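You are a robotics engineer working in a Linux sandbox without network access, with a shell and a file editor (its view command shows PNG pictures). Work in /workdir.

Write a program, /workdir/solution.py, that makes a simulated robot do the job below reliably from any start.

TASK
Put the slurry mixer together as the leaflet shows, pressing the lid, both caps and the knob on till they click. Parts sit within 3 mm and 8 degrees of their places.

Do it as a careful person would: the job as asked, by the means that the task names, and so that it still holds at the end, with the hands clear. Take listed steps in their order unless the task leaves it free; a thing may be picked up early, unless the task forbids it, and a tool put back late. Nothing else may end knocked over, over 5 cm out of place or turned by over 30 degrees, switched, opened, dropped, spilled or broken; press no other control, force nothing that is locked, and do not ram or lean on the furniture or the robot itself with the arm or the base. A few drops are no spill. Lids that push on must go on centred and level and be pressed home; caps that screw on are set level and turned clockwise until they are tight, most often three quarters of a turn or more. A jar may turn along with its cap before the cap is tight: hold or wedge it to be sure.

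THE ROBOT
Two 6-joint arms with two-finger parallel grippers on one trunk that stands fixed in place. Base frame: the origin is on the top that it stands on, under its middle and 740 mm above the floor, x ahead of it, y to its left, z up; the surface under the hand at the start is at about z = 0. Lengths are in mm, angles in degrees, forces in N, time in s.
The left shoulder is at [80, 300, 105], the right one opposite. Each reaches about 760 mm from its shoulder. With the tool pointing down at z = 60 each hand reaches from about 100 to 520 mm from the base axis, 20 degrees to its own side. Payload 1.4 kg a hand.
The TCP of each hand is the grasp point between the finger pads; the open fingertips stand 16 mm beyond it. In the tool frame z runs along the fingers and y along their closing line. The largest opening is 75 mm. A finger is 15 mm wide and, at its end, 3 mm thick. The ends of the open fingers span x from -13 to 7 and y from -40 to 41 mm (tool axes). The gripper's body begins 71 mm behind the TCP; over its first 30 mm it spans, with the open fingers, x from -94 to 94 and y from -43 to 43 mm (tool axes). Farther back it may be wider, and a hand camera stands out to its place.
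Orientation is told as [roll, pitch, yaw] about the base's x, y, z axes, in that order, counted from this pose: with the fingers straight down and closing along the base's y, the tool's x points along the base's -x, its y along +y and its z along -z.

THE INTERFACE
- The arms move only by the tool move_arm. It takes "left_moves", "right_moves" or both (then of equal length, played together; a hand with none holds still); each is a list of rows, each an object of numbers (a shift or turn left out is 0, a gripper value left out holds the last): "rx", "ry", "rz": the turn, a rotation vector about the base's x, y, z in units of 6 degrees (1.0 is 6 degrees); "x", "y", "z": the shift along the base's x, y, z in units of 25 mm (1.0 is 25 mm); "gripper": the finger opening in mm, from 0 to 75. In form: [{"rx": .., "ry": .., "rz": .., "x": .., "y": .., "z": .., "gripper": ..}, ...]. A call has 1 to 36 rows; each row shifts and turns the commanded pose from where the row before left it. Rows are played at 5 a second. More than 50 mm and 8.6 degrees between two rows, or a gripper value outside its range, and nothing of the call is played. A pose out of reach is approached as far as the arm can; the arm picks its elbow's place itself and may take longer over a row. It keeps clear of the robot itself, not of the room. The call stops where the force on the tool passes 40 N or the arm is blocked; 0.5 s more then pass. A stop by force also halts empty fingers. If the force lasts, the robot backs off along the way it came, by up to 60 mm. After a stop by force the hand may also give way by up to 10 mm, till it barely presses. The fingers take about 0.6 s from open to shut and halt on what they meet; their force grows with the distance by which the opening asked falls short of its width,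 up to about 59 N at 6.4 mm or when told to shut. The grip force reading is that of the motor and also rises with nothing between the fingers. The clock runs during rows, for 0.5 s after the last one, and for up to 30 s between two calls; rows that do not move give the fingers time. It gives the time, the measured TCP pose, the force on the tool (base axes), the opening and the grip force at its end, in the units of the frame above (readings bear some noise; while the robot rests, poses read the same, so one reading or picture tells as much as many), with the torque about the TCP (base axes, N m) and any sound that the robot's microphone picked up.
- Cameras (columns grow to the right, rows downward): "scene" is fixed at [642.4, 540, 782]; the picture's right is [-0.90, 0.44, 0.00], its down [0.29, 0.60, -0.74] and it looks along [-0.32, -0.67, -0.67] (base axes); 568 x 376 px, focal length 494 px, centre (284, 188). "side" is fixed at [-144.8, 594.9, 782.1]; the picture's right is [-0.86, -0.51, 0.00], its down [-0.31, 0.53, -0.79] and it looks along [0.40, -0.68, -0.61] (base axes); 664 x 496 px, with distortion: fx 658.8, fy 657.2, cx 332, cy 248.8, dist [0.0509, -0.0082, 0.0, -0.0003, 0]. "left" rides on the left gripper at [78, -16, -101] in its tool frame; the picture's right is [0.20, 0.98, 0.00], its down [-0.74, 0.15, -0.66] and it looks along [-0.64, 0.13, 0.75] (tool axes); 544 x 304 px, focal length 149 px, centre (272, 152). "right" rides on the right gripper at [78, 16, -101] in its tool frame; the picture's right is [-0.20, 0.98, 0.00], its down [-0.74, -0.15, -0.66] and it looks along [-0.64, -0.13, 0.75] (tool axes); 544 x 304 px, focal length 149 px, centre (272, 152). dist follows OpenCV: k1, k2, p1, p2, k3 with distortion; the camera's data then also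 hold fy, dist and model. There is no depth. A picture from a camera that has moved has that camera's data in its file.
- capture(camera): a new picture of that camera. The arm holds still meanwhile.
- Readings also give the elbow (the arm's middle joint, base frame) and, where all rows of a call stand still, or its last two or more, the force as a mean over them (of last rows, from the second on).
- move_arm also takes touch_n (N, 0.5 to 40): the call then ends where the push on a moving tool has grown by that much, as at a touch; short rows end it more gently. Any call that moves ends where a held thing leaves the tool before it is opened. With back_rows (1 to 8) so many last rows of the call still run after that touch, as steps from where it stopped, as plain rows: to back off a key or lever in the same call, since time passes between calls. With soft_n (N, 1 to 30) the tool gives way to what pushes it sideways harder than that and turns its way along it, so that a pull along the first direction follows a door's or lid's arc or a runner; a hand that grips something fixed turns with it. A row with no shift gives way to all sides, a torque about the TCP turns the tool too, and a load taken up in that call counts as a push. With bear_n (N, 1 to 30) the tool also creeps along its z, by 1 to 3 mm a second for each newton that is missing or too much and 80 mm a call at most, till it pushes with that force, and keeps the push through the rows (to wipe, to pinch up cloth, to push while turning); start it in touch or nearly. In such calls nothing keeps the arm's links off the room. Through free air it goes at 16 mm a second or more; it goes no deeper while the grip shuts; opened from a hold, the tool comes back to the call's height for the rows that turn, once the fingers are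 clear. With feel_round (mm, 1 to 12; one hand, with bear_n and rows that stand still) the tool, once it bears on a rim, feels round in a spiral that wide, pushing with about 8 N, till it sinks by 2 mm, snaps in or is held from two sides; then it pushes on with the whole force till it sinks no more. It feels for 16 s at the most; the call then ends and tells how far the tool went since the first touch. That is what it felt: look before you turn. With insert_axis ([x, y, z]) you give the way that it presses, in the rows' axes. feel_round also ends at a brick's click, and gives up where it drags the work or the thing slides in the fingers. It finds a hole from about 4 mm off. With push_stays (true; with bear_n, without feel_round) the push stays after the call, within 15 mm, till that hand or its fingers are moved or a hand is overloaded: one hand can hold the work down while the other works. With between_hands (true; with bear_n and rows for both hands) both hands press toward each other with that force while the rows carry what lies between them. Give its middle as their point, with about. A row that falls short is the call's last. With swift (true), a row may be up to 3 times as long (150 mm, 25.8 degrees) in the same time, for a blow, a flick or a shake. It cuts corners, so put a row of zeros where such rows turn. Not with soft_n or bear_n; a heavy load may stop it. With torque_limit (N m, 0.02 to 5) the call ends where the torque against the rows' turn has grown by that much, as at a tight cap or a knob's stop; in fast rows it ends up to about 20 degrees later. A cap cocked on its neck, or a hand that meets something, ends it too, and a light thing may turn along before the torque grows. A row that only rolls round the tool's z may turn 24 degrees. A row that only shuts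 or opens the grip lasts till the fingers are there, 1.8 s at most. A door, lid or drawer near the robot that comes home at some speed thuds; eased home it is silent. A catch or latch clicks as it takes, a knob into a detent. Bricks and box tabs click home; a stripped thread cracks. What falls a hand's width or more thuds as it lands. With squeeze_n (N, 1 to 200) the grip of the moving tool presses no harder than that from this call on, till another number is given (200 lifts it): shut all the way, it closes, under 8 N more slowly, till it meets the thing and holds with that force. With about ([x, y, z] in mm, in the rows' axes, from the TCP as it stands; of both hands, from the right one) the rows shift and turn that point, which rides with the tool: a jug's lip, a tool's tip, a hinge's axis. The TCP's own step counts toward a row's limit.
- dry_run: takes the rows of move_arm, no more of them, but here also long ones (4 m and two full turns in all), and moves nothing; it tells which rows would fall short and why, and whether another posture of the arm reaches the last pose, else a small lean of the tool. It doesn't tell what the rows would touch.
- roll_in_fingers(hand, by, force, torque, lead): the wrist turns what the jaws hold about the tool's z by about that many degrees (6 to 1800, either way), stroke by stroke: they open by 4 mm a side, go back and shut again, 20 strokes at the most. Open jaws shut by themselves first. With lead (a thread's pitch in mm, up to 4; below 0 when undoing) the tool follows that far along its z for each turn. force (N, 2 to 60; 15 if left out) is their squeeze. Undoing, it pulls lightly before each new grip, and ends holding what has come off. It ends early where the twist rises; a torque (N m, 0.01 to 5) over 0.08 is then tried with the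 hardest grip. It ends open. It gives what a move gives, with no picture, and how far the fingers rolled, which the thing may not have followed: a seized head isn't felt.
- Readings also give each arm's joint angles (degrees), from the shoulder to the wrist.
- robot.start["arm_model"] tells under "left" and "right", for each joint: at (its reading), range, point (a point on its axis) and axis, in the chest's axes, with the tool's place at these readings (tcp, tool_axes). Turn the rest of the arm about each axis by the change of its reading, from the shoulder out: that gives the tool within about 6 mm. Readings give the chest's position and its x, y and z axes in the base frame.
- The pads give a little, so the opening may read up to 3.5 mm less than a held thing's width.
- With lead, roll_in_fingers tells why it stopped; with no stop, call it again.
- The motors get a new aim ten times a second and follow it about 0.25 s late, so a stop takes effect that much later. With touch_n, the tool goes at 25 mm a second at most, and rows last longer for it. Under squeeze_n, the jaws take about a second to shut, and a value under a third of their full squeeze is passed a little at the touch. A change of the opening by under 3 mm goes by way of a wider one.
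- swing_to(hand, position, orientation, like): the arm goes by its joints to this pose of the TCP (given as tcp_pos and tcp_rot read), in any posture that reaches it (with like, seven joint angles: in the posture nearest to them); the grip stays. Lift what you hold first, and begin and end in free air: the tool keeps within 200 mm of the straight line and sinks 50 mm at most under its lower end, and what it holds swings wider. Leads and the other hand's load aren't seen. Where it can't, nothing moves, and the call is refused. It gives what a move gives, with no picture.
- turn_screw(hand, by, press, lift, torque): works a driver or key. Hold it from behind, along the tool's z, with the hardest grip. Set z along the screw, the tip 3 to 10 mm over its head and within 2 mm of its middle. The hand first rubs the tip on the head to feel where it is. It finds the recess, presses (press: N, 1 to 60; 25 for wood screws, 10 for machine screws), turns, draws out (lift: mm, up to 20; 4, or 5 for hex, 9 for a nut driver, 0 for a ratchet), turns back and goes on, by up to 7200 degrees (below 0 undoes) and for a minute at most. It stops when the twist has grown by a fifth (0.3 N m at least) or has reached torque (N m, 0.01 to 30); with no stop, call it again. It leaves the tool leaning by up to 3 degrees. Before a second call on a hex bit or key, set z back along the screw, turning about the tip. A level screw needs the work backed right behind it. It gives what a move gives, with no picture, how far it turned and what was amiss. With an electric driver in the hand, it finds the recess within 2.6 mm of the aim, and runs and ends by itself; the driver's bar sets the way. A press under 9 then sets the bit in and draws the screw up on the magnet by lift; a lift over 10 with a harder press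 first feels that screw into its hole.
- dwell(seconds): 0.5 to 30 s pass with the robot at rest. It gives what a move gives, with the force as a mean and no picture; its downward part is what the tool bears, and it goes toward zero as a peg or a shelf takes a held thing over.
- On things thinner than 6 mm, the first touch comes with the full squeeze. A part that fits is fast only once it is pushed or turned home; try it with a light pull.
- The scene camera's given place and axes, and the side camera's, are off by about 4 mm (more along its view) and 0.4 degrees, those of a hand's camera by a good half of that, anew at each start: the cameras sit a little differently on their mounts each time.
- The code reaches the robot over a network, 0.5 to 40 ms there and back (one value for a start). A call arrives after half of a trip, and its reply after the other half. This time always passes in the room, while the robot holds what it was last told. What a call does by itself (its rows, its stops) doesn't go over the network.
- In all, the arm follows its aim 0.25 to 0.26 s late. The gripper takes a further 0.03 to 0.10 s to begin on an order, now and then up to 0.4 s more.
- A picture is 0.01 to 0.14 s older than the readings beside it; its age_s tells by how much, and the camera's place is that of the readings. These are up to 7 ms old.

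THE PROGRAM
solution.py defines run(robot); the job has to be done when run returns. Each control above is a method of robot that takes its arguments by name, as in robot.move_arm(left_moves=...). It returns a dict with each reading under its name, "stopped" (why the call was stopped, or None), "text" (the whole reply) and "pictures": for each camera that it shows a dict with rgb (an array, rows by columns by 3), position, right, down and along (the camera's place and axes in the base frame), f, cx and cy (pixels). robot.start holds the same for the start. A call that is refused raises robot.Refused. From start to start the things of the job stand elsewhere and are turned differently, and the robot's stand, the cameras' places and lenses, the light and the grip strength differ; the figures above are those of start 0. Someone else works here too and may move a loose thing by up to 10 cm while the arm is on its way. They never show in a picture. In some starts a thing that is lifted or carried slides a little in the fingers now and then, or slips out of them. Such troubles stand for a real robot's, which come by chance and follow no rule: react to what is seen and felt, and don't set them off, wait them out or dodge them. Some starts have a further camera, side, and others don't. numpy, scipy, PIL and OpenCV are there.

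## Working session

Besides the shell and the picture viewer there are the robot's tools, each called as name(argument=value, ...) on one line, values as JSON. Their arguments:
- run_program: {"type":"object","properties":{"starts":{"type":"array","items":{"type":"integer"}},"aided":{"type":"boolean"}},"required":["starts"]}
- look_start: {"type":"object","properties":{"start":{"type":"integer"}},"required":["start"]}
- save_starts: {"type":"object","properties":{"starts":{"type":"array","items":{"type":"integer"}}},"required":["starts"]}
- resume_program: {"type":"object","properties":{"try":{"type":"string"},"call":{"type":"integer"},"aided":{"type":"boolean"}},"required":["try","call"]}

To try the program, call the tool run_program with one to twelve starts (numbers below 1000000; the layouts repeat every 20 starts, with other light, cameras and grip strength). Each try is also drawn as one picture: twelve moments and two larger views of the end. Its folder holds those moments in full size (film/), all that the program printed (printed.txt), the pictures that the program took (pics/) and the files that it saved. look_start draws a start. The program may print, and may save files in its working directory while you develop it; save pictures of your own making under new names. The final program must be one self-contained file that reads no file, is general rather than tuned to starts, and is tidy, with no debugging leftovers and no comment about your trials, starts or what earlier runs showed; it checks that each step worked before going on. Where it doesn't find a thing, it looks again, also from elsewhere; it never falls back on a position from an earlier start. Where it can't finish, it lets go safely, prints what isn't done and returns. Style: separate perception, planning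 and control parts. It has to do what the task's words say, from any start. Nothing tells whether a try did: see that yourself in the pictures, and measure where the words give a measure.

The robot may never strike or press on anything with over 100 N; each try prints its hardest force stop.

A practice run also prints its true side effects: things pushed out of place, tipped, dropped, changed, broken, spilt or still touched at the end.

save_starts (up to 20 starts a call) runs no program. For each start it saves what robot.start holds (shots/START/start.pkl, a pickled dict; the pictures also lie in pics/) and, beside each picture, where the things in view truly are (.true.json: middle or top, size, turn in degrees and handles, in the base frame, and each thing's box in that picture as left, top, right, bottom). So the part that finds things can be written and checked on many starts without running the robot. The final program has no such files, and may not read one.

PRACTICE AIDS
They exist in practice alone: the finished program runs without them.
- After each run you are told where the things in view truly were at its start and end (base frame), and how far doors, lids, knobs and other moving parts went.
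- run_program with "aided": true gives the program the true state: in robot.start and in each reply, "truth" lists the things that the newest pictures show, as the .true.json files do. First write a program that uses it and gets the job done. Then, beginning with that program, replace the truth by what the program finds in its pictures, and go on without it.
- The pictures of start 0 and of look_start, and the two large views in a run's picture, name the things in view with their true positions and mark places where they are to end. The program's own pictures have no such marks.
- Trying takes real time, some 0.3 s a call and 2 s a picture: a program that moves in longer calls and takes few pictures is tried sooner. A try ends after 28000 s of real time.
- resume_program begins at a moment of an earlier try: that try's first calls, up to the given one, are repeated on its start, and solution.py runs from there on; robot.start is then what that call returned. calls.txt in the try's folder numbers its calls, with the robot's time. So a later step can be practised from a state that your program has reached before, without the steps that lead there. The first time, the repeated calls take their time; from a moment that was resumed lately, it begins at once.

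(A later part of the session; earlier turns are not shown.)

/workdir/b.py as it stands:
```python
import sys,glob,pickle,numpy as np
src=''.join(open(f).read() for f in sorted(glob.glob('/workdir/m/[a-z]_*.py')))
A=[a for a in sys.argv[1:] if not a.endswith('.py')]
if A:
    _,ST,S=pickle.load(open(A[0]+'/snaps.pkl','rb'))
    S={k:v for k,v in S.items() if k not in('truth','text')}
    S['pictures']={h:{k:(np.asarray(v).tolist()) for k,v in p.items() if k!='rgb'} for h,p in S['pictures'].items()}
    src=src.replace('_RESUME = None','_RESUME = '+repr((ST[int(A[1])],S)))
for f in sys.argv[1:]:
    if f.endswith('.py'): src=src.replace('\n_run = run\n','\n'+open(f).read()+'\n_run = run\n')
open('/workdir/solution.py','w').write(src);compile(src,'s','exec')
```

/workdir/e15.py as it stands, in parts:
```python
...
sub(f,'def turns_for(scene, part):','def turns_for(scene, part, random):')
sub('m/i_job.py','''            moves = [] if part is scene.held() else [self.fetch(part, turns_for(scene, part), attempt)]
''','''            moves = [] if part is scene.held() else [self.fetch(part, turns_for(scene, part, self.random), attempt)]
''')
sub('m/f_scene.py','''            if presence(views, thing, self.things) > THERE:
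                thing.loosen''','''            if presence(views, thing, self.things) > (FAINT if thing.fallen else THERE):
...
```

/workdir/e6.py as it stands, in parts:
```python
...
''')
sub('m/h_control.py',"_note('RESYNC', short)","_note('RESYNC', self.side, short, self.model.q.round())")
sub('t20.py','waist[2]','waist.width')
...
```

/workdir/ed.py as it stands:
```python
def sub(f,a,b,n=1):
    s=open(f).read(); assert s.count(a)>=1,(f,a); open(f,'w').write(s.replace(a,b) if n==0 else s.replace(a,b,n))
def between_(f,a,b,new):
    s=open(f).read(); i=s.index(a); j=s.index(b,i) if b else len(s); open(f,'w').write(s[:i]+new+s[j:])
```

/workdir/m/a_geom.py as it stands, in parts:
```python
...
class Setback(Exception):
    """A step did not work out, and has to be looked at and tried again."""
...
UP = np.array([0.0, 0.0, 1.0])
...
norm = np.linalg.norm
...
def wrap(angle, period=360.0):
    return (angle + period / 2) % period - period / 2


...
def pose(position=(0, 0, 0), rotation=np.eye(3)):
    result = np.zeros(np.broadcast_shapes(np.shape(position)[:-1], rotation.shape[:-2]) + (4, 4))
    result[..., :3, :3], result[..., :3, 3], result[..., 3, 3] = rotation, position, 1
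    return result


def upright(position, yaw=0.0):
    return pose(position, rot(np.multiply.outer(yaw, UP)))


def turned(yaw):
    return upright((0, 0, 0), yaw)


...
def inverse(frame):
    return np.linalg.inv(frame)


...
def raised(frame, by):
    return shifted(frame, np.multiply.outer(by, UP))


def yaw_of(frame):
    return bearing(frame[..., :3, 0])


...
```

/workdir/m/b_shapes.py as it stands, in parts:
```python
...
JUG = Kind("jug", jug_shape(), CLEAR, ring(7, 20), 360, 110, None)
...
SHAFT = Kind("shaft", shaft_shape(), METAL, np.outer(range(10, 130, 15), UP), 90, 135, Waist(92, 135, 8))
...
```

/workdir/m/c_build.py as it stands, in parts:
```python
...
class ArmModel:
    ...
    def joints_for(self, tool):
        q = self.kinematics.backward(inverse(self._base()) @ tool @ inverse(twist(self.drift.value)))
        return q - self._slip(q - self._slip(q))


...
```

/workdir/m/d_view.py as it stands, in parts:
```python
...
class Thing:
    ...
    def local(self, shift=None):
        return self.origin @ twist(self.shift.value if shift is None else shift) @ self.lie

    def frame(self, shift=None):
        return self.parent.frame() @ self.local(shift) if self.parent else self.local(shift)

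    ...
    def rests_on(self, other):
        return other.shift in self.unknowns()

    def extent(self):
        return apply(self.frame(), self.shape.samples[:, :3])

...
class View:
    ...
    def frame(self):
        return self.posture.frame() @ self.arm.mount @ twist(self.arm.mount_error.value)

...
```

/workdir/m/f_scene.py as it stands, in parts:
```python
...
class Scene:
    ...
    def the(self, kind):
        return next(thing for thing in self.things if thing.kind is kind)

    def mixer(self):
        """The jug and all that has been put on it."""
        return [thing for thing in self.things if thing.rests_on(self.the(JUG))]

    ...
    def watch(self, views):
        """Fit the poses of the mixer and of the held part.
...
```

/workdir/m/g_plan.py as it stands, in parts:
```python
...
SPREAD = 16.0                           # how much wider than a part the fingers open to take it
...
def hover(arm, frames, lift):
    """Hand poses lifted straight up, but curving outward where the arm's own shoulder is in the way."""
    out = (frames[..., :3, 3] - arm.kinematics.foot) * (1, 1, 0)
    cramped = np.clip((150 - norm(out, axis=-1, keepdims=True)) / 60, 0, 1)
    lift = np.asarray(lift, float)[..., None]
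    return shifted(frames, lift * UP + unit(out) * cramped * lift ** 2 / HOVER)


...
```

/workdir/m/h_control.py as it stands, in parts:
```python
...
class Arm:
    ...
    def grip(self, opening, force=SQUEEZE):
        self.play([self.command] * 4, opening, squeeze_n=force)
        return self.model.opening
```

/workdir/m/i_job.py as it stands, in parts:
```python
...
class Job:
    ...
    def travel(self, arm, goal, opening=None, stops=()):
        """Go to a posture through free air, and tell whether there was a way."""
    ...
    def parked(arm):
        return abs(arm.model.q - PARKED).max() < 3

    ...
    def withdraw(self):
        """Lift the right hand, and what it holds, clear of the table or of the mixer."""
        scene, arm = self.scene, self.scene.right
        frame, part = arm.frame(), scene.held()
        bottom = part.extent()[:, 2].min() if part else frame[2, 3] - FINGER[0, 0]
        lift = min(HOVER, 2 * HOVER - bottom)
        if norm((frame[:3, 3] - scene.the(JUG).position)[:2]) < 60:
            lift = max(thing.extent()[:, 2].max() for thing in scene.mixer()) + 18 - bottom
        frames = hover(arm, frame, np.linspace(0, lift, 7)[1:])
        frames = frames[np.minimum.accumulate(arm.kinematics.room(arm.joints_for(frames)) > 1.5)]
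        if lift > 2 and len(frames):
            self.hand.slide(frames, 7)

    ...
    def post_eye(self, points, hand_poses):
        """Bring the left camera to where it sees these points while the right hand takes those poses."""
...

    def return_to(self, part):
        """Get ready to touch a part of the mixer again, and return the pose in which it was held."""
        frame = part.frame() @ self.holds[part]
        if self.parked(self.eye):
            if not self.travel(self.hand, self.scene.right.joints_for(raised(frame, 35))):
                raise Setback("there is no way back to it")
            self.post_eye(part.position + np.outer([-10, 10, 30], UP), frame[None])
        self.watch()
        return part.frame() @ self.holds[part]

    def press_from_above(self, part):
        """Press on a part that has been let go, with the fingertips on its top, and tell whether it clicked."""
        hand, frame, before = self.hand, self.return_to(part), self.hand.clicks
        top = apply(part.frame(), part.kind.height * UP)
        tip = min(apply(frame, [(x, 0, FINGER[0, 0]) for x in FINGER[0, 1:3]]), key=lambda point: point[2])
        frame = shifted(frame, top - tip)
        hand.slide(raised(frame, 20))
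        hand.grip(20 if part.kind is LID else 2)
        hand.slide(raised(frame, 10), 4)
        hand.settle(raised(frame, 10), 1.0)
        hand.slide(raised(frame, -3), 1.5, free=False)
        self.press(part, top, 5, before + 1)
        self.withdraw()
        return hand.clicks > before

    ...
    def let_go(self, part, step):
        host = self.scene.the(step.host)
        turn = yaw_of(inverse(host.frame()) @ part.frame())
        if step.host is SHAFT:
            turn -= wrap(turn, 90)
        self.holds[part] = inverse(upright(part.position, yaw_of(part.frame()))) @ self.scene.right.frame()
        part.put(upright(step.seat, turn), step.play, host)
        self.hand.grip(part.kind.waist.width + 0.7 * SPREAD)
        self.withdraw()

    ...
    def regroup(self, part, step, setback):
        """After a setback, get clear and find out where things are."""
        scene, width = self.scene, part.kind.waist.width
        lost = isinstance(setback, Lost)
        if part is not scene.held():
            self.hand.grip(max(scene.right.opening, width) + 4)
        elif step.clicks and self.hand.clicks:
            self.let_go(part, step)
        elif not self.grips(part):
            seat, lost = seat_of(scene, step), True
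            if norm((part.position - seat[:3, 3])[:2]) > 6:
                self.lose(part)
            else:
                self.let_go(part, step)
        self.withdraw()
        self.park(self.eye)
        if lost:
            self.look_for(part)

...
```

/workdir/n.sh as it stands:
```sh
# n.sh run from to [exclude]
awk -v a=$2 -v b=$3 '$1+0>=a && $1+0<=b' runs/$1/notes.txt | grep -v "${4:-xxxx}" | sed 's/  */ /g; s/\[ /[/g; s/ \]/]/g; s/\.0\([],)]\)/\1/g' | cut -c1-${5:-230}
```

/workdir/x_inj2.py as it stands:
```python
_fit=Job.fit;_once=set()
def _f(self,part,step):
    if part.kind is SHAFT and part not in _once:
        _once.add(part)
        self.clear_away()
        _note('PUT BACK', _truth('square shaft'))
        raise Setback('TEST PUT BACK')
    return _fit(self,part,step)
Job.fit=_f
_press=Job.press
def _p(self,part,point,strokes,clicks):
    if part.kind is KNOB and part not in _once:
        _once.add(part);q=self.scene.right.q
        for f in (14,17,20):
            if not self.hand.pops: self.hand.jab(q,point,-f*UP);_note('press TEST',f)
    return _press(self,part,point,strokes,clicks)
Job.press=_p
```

```bash
cd /workdir && X="drift\|watch\|confirm\|jugmatch\|settle\|lined\| hold \|find"; for r in 113 107 104 111; do echo == $r; a=$(grep "placed shaft cap" runs/030_start$r/notes.txt | cut -d' ' -f1); sh n.sh 030_start$r $((a+15)) $((a+75)) "$X" 150 | head -24; done; echo; sh n.sh 030_start113 54 80 "$X" 260;  echo; sh n.sh 030_start107 54 80 "$X" 200 | uniq | head -12
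```

```text
== 113
469 TEXT heard: snap
469 in [1.74 -0.04 -19.17] [-1.5, -1.3, 1]
471 seen [0.83 0.81 -19.52] [([336, -163, 155], 22, 9, [139, 172])]
472 press TEST 14
473 press TEST 17
474 press TEST 20
478 amiss 2.98 beaters [0, -7] [-9, -9] [([336, -139, 150], -92, 1, [137, 163])] [([337, -138, 55], -89, 0, [0, 110])]
482 held amiss 1.06 [([335, -139, 150], -91, 7, [134, 166])]
485 held amiss 1.33 [([336, -140, 149], -90, 7, [133, 165])]
488 held amiss 0.04 [([337, -140, 149], -89, 7, [133, 165])]
492 amiss 1.08 beaters [-2, -6] [-2, 0] [([336, -138, 150], -89, 1, [137, 162])] [([337, -138, 55], -89, 0, [0, 110])]
492 placed knob [([337, -161, 160], 25, 1, [145, 174])] [([337, -138, 55], -89, 0, [0, 110])]
497 END cpu 151
== 107
532 in [0.15 -0.59 -17.89] [0, 0.8, 1.6]
534 seen [-0.06 -0.2 -17.] [([325, -136, 158], -135, 7, [142, 173])]
535 press TEST 14
536 press TEST 17
537 TEXT heard: pop, snap
537 press TEST 20
553 press 8 [-1, -0.4, 4.5] 1
554 TEXT heard: snap
554 press 14 [-0.5, -0.5, 11] 2
564 amiss -6.69 beaters [3, 5] [2, 5] [([347, -127, 150], -162, 1, [137, 163])] [([348, -127, 55], -160, 0, [0, 110])]
568 held amiss -8.59 [([350, -131, 150], -152, 2, [137, 163])]
571 held amiss -0.40 [([349, -128, 150], -160, 2, [137, 163])]
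575 amiss -0.70 beaters [-2, 1] [-3, 0] [([349, -128, 150], -160, 1, [137, 162])] [([348, -127, 55], -160, 0, [0, 110])]
575 placed knob [([328, -135, 160], -134, 1, [145, 174])] [([348, -127, 55], -160, 0, [0, 110])]
579 END cpu 323
== 104
462 TEXT heard: snap
462 in [-0.21 -0.1 -16.79] [-1, -0.3, 0.1]
464 seen [0.35 2.2 -17.53] [([448, -161, 158], 25, 3, [144, 173])]
465 press TEST 14
466 press TEST 17
467 TEXT heard: pop
467 press TEST 20
471 no way right [14. 7. 91. 59. 70. 142.]
471 SETBACK there is no way back to it
472 no way right [14. 7. 91. 59. 70. 142.]
472 SETBACK there is no way back to it
473 no way right [14. 7. 91. 59. 70. 142.]
473 SETBACK there is no way back to it
474 no way right [14. 7. 91. 59. 70. 142.]
474 SETBACK there is no way back to it
475 no way right [14. 7. 91. 59. 70. 142.]
475 SETBACK there is no way back to it
476 no way right [14. 7. 91. 59. 70. 142.]
476 SETBACK there is no way back to it
477 no way right [14. 7. 91. 59. 70. 142.]
477 SETBACK there is no way back to it
478 no way right [14. 7. 91. 59. 70. 142.]
478 SETBACK there is no way back to it
479 no way right [14. 7. 91. 59. 70. 142.]
== 111
439 in [0.44 -0.07 -16.33] [0.1, 0.9, 2.6]
441 seen [0.07 2.35 -15.01] [([374, -101, 159], 60, 3, [144, 174])]
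442 press TEST 14
443 TEXT heard: snap
443 press TEST 17
444 press TEST 20
448 amiss -3.79 beaters [3, 1] [3, 1] [([349, -106, 150], 14, 1, [137, 162])] [([350, -106, 55], 9, 0, [0, 110])]
452 held amiss -2.57 [([349, -106, 150], 12, 1, [137, 163])]
455 held amiss 0.12 [([350, -107, 150], 10, 1, [137, 163])]
459 amiss 0.24 beaters [0, -2] [0, -2] [([350, -107, 150], 10, 1, [137, 162])] [([350, -106, 55], 9, 0, [0, 110])]
459 placed knob [([372, -103, 160], 60, 1, [145, 174])] [([350, -106, 55], 9, 0, [0, 110])]
463 END cpu 139

64 SETBACK it does not go into its stand
76 TEXT right hand out of reach, approached as far as the arm can: row 31 (row 31: joint 4 at its end (1 is at the shoulder); short by 9.0 mm and 1.0 degrees)
76 SETBACK the right arm fell short
77 grasp shaft 41.94 True tilt 45 [31. 31. 70. 43. 57. -39.] [43. -13. 121. 35. 117. 33.]

65 no way right [0. -20. 95. 70. 90. 0.]
66 grasp shaft 46.81 True tilt 36 [40. 25. 76. 43. 102. 19.] [33. -6. 112. 38. 96. 10.]
66 no way right [40. 28. 60. 56. 102. 19.]
66 grasp shaft 45.86 True tilt 41 [41. 20. 85. 34. 104. 19.] [34. -10. 118. 32. 97. 10.]
66 no way right [41. 22. 70. 47. 104. 19.]
66 grasp shaft 45.25 True tilt 31 [39. 30. 67. 52. 100. 20.] [32. -2. 106. 45. 95. 10.]
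66 no way right [39. 35. 48. 67. 100. 20.]
66 grasp shaft 44.91 True tilt 46 [42. 17. 92. 26. 107. 18.] [35. -14. 123. 25. 99. 10.]
66 no way right [42. 18. 79. 37. 107. 18.]
66 grasp shaft 43.96 True tilt 51 [43. 14. 99. 17. 109. 17.] [35. -18. 129. 18. 100. 10.]
66 no way right [42. 14. 87. 29. 109. 17.]
66 grasp shaft 43.03 True tilt 56 [43. 11. 106. 8. 111. 16.] [36. -21. 134. 11. 102. 9.]
```

```bash
cd /workdir && python3 - <<'E'
from ed import *
H,J,S='m/h_control.py','m/i_job.py','m/f_scene.py'
between_(J,'''        if norm((frame[:3, 3] - scene.the(JUG).position)[:2]) < 60:''','''        frames = hover(arm, frame, np.linspace(0, lift, 7)[1:])''','''        for tall, within in ((scene.the(SHAFT), 25), (scene.the(JUG), 60)):
            if tall is not part and norm((frame[:3, 3] - tall.position)[:2]) < within:
                lift = max(t.extent()[:, 2].max() for t in scene.things if t.rests_on(tall)) + 18 - bottom
''')
sub(J,'clear of the table or of the mixer.','clear of the table, the shaft or the mixer.')
sub(J,'''        if step.host is SHAFT:
            turn -= wrap(turn, 90)
        self.holds[part] = inverse(upright(part.position, yaw_of(part.frame()))) @ self.scene.right.frame()
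''','''        if step.host is SHAFT and part.kind.period:
            turn -= wrap(turn, 90)
        self.holds[part] = inverse(part.local())
''')
between_(J,'    def return_to','    def press_from_above','''    def return_to(self, part):
        """Get ready to touch a part of the mixer again, and return the pose in which to hold it."""
        if self.parked(self.eye):
            waist = pose((*part.kind.waist.at, 0))
            for hold in waist @ turned([0, 15, -15, 35, -35, 60, -60]) @ inverse(waist) @ self.holds[part]:
                if self.travel(self.hand, self.scene.right.joints_for(raised(part.frame() @ hold, 35))):
                    self.holds[part] = hold
                    break
            else:
                raise Setback("there is no way back to it")
            self.post_eye(part.position + np.outer([-10, 10, 30], UP), (part.frame() @ hold)[None])
        self.watch()
        return part.frame() @ self.holds[part]

''')
sub(J,'self.hand.grip(max(scene.right.opening, width) + 4)','self.hand.grip(np.clip(scene.right.opening, width, width + SPREAD) + 4)')
E
python3 b.py x_inj2.py; sed -n '/def regroup/,/def assemble/p' m/i_job.py
```

```text
    def regroup(self, part, step, setback):
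        """After a setback, get clear and find out where things are."""
        scene, width = self.scene, part.kind.waist.width
        lost = isinstance(setback, Lost)
        if part is not scene.held():
            self.hand.grip(np.clip(scene.right.opening, width, width + SPREAD) + 4)
        elif step.clicks and self.hand.clicks:
            self.let_go(part, step)
        elif not self.grips(part):
            seat, lost = seat_of(scene, step), True
            if norm((part.position - seat[:3, 3])[:2]) > 6:
                self.lose(part)
            else:
                self.let_go(part, step)
        self.withdraw()
        self.park(self.eye)
        if lost:
            self.look_for(part)

    def keep_trying(self, act, part, step):
        """Repeat an act until it tells that it is done, regrouping after each setback."""
        setback, self.hand.clicks, self.scene.alarms = None, 0, 0
        for attempt in range(TRIES):
            try:
                if setback:
                    self.regroup(part, step, setback)
                setback = None
                if act(part, step, attempt):
                    return
            except Setback as trouble:
                print(f"Setback with the {part.kind.name}: {trouble}")
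                _note('SETBACK', trouble)
                setback = trouble
        raise Stuck(f"the {part.kind.name} could not be put in its place")

    def put_aside(self, part, step, attempt):
        def moves():
            return [move for move in moves_for(self.scene, part, step) if not move.final]

        if part is not self.scene.held():
            self.fetch(part, moves(), attempt)
        self.set_down(part, self.carry(part, step, moves()).place)
        return True

    def put_on(self, part, step, attempt):
        scene, final = self.scene, attempt % 2 == 1
        if part.fallen:
            moves = [] if part is scene.held() else [self.fetch(part, turns_for(scene, part, self.random), attempt)]
            self.set_down(part, self.carry(part, step, moves).place)
            return False
        if part is not scene.held() and part not in scene.mixer():
            final = self.fetch(part, moves_for(scene, part, step, 16 + 8 * attempt), attempt).final
        if part is scene.held():
            move = self.carry(part, step, sorted(moves_for(scene, part, step), key=lambda m: m.final != final))
            if not move.final:
                self.set_down(part, move.place)
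                return False
            self.fit(part, step)
        if not (self.hand.clicks or self.inspect(part, 10 if step.clicks else 3)):
            self.lose(part)
            raise Lost("it is not on its seat")
        if step.clicks and not (self.hand.clicks or self.press_from_above(part)):
            part.put(raised(part.frame(), 2), IN_HAND)
            raise Lost("it did not click")
        self.refasten(step)
        if part.kind in (CRANK, KNOB):
            self.point_crank(part, 1.5 if part.kind is KNOB else 8)
        _note('placed', part.kind.name, _truth(part.kind.name), _truth('jug'))
        self.park(self.eye)
        return not self.hand.pops

    def assemble(self):
```

run_program(starts=[104,107,120,122], aided=true)

```text
start 104: the program ran to its end; ended at 1184 s after 484 calls; force stops 0; side effects: none; picture: runs/031_start104/film.png
truly, at the start (base frame, mm): mixer jug middle [445.0, -138.0, 55.0], turned -100.0 degrees; square shaft middle [416.0, 8.0, 81.0], turned -79.0 degrees; wire beater middle [126.0, -144.0, 15.0], turned 165.0 degrees; beater spacer middle [256.0, -145.0, 6.0], turned 0.0 degrees; wire beater middle [326.0, 39.0, 15.0], turned -6.0 degrees; shaft bush middle [270.0, -45.0, 12.0], turned -85.0 degrees; mixer crank middle [233.0, -262.0, 12.0], turned 109.0 degrees; mixer lid middle [346.0, -287.0, 13.0], turned -99.0 degrees; shaft cap middle [135.0, -240.0, 8.0], turned 41.0 degrees; crank knob middle [330.0, -123.0, 14.0], turned 34.0 degrees; spout cap middle [491.0, -326.0, 8.0], turned 77.0 degrees; broccoli crown middle [386.0, 279.0, 29.0], turned -146.0 degrees; broccoli crown middle [386.0, 207.0, 29.0], turned -99.0 degrees; pineapple chunk middle [312.0, 279.0,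 18.0], turned -177.0 degrees; pineapple chunk middle [313.0, 206.0, 18.0], turned -130.0 degrees; vegetable board middle [314.0, 207.0, 5.0], turned -90.0 degrees
truly, at the end (base frame, mm): mixer jug middle [445.0, -138.0, 55.0], turned -100.0 degrees; square shaft middle [449.0, -118.0, 83.0], turned -100.0 degrees; wire beater middle [449.0, -117.0, 85.0], turned 80.0 degrees; beater spacer middle [450.0, -118.0, 65.0], turned -13.0 degrees; wire beater middle [449.0, -117.0, 44.0], turned -10.0 degrees; shaft bush middle [449.0, -118.0, 126.0], turned -95.0 degrees; mixer crank middle [447.0, -137.0, 150.0], turned -99.0 degrees; mixer lid middle [449.0, -118.0, 115.0], turned -100.0 degrees; shaft cap middle [450.0, -118.0, 158.0], turned -26.0 degrees; crank knob middle [444.0, -159.0, 160.0], turned 19.0 degrees; spout cap middle [416.0, -112.0, 123.0], turned 103.0 degrees; pineapple chunk middle [312.0, 279.0, 18.0], turned -177.0 degrees; broccoli crown middle [386.0, 279.0, 29.0], turned -146.0 degrees; mushroom cap middle [242.0, 279.0, 21.0], turned 121.0 degrees; pineapple chunk middle [313.0, 206.0, 18.0], turned -130.0 degrees; broccoli crown middle [386.0, 207.0, 29.0], turned -99.0 degrees
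Setback with the shaft: TEST PUT BACK
Setback with the shaft: the jug is not where it was
The mixer is put together.

start 107: the program ran to its end; ended at 1195 s after 504 calls; force stops 0; side effects: none; picture: runs/031_start107/film.png
truly, at the start (base frame, mm): mixer jug middle [348.0, -127.0, 55.0], turned -160.0 degrees; square shaft middle [461.0, -2.0, 81.0], turned -67.0 degrees; wire beater middle [187.0, 29.0, 15.0], turned 172.0 degrees; beater spacer middle [205.0, -310.0, 6.0], turned 176.0 degrees; wire beater middle [324.0, 19.0, 15.0], turned 61.0 degrees; shaft bush middle [154.0, -318.0, 12.0], turned 97.0 degrees; mixer crank middle [146.0, -69.0, 12.0], turned 56.0 degrees; mixer lid middle [326.0, -287.0, 13.0], turned -132.0 degrees; shaft cap middle [214.0, -94.0, 8.0], turned -87.0 degrees; crank knob middle [181.0, -144.0, 14.0], turned -143.0 degrees; spout cap middle [80.0, -181.0, 8.0], turned 8.0 degrees; broccoli crown middle [386.0, 279.0, 29.0], turned -146.0 degrees; broccoli crown middle [386.0, 207.0, 29.0], turned -99.0 degrees; pineapple chunk middle [312.0, 279.0, 18.0], turned -177.0 degrees; pineapple chunk middle [313.0, 206.0, 18.0], turned -130.0 degrees; vegetable board middle [314.0, 207.0, 5.0], turned -90.0 degrees
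truly, at the end (base frame, mm): mixer jug middle [348.0, -127.0, 55.0], turned -160.0 degrees; square shaft middle [366.0, -121.0, 83.0], turned -70.0 degrees; wire beater middle [366.0, -120.0, 44.0], turned 106.0 degrees; beater spacer middle [366.0, -120.0, 65.0], turned -74.0 degrees; wire beater middle [366.0, -121.0, 86.0], turned 12.0 degrees; shaft bush middle [366.0, -120.0, 126.0], turned -68.0 degrees; mixer crank middle [347.0, -127.0, 150.0], turned -160.0 degrees; mixer lid middle [366.0, -120.0, 115.0], turned -159.0 degrees; shaft cap middle [366.0, -121.0, 158.0], turned -108.0 degrees; crank knob middle [326.0, -135.0, 159.0], turned -145.0 degrees; spout cap middle [354.0, -88.0, 123.0], turned 94.0 degrees; pineapple chunk middle [313.0, 206.0, 18.0], turned -130.0 degrees; broccoli crown middle [386.0, 207.0, 29.0], turned -99.0 degrees; mushroom cap middle [242.0, 207.0, 21.0], turned 168.0 degrees; vegetable board middle [314.0, 207.0, 5.0], turned -90.0 degrees; pineapple chunk middle [314.0, 133.0, 18.0], turned -83.0 degrees
Setback with the shaft: TEST PUT BACK
The mixer is put together.

start 120: the program ran to its end; ended at 1225 s after 503 calls; force stops 0; side effects: none; picture: runs/031_start120/film.png
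truly, at the start (base frame, mm): mixer jug middle [241.0, -196.0, 55.0], turned -107.0 degrees; square shaft middle [465.0, 19.0, 81.0], turned -84.0 degrees; wire beater middle [136.0, -25.0, 15.0], turned -157.0 degrees; beater spacer middle [467.0, 116.0, 6.0], turned 41.0 degrees; wire beater middle [367.0, 26.0, 15.0], turned -46.0 degrees; shaft bush middle [455.0, -137.0, 12.0], turned 134.0 degrees; mixer crank middle [376.0, -103.0, 12.0], turned 79.0 degrees; mixer lid middle [398.0, -235.0, 13.0], turned -73.0 degrees; shaft cap middle [497.0, -213.0, 8.0], turned -129.0 degrees; crank knob middle [235.0, -33.0, 14.0], turned -84.0 degrees; spout cap middle [491.0, -321.0, 8.0], turned 17.0 degrees; broccoli crown middle [386.0, 279.0, 29.0], turned -146.0 degrees; broccoli crown middle [386.0, 207.0, 29.0], turned -99.0 degrees; pineapple chunk middle [312.0, 279.0, 18.0], turned -177.0 degrees; pineapple chunk middle [313.0, 206.0, 18.0], turned -130.0 degrees; vegetable board middle [314.0, 207.0, 5.0], turned -90.0 degrees
truly, at the end (base frame, mm): mixer jug middle [241.0, -196.0, 55.0], turned -107.0 degrees; square shaft middle [247.0, -177.0, 83.0], turned -17.0 degrees; wire beater middle [247.0, -177.0, 85.0], turned 155.0 degrees; wire beater middle [247.0, -177.0, 43.0], turned -25.0 degrees; shaft bush middle [247.0, -177.0, 126.0], turned 166.0 degrees; mixer crank middle [241.0, -195.0, 150.0], turned -107.0 degrees; mixer lid middle [247.0, -177.0, 115.0], turned -106.0 degrees; shaft cap middle [247.0, -177.0, 158.0], turned -105.0 degrees; crank knob middle [234.0, -217.0, 160.0], turned -112.0 degrees; spout cap middle [214.0, -167.0, 123.0], turned 44.0 degrees; pineapple chunk middle [312.0, 279.0, 18.0], turned -177.0 degrees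; broccoli crown middle [386.0, 279.0, 29.0], turned -146.0 degrees; mushroom cap middle [242.0, 279.0, 21.0], turned 121.0 degrees; pineapple chunk middle [313.0, 206.0, 18.0], turned -130.0 degrees; broccoli crown middle [386.0, 207.0, 29.0], turned -99.0 degrees; mushroom cap middle [242.0, 207.0, 21.0], turned 168.0 degrees
Setback with the shaft: TEST PUT BACK
Setback with the bush: it is not where it was
The mixer is put together.

start 122: the program ran to its end; ended at 1252 s after 524 calls; force stops 0; side effects: none; picture: runs/031_start122/film.png
truly, at the start (base frame, mm): mixer jug middle [439.0, -149.0, 55.0], turned 114.0 degrees; square shaft middle [471.0, -11.0, 81.0], turned -67.0 degrees; wire beater middle [191.0, -73.0, 15.0], turned -79.0 degrees; beater spacer middle [125.0, -242.0, 6.0], turned 92.0 degrees; wire beater middle [364.0, 13.0, 15.0], turned -58.0 degrees; shaft bush middle [311.0, -111.0, 12.0], turned -148.0 degrees; mixer crank middle [311.0, -290.0, 12.0], turned -89.0 degrees; mixer lid middle [435.0, -316.0, 13.0], turned 112.0 degrees; shaft cap middle [248.0, -147.0, 8.0], turned -37.0 degrees; crank knob middle [168.0, -225.0, 14.0], turned 119.0 degrees; spout cap middle [266.0, 42.0, 8.0], turned -59.0 degrees; broccoli crown middle [386.0, 279.0, 29.0], turned -146.0 degrees; broccoli crown middle [386.0, 207.0, 29.0], turned -99.0 degrees; pineapple chunk middle [312.0, 279.0, 18.0], turned -177.0 degrees; pineapple chunk middle [313.0, 206.0, 18.0], turned -130.0 degrees; vegetable board middle [314.0, 207.0, 5.0], turned -90.0 degrees
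truly, at the end (base frame, mm): mixer jug middle [440.0, -149.0, 55.0], turned 114.0 degrees; square shaft middle [448.0, -167.0, 83.0], turned -68.0 degrees; wire beater middle [448.0, -167.0, 44.0], turned -158.0 degrees; beater spacer middle [449.0, -167.0, 65.0], turned 19.0 degrees; wire beater middle [449.0, -167.0, 86.0], turned -67.0 degrees; shaft bush middle [448.0, -167.0, 126.0], turned -158.0 degrees; mixer crank middle [441.0, -147.0, 150.0], turned 114.0 degrees; mixer lid middle [448.0, -167.0, 115.0], turned 117.0 degrees; shaft cap middle [449.0, -166.0, 158.0], turned -59.0 degrees; crank knob middle [432.0, -127.0, 159.0], turned 148.0 degrees; spout cap middle [478.0, -152.0, 123.0], turned -101.0 degrees; pineapple chunk middle [312.0, 279.0, 18.0], turned -177.0 degrees; broccoli crown middle [386.0, 279.0, 29.0], turned -146.0 degrees; mushroom cap middle [242.0, 279.0, 21.0], turned 121.0 degrees; pineapple chunk middle [313.0, 206.0, 18.0], turned -130.0 degrees; broccoli crown middle [386.0, 207.0, 29.0], turned -99.0 degrees
Setback with the shaft: TEST PUT BACK
The mixer is put together.
```

```bash
cd /workdir && cp -r m bak/m8 && for r in runs/029* runs/030* runs/031*; do echo "$(basename $r): $(grep -c 'heard.*pop' $r/notes.txt) pops; $(awk '/placed shaft cap/{f=1} f' $r/notes.txt | grep ' amiss.*beaters' | sed 's/ \[(.*//; s/^[0-9]* amiss//; s/beaters//' | tr '\n' ';')"; done
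```

```text
029_start1: 0 pops;  -5.69  [6, 7] [5.0, 6.0]; 0.62  [0, 2] [2.0, 2.0];
029_start104: 0 pops;  -7.49  [6, 9] [9.0, 7.0]; -0.41  [-2, 0] [2.0, -1.0];
029_start107: 1 pops;  -2.15  [-4, 4] [-4.0, -4.0]; -1.10  [-6, 6] [-6.0, -6.0];
029_start109: 0 pops;  -0.21  [-1, 0] [0.0, 2.0];
029_start113: 0 pops; 
029_start114: 0 pops;  0.53  [-4, 1] [-6.0, 1.0];
030_start104: 1 pops; 
030_start107: 1 pops;  -6.69  [3, 5] [2.0, 5.0]; -0.70  [-2, 1] [-3.0, 0.0];
030_start111: 0 pops;  -3.79  [3, 1] [3.0, 1.0]; 0.24  [0, -2] [0.0, -2.0];
030_start113: 0 pops;  2.98  [0, -7] [-9.0, -9.0]; 1.08  [-2, -6] [-2.0, 0.0];
031_start104: 0 pops;  -9.51  [9, 9] [9.0, 9.0]; -1.69  [0, 1] [0.0, 0.0];
031_start107: 1 pops;  -5.15  [10, 5] [0.0, -3.0]; 0.40  [3, -6] [-4.0, -8.0];
031_start120: 0 pops;  -4.99  [5, 6] [-4.0, -4.0]; 0.42  [-2, -2] [-8.0, -8.0];
031_start122: 0 pops;  3.57  [-4, -3] [-3.0, -3.0]; 0.62  [-2, -2] [-2.0, -1.0];
```

```bash
cd /workdir && python3 b.py && df -h /workdir | tail -1 && du -sh runs
```

```text
/dev/vda        252G   16G   66G  20% /
15G	runs
```

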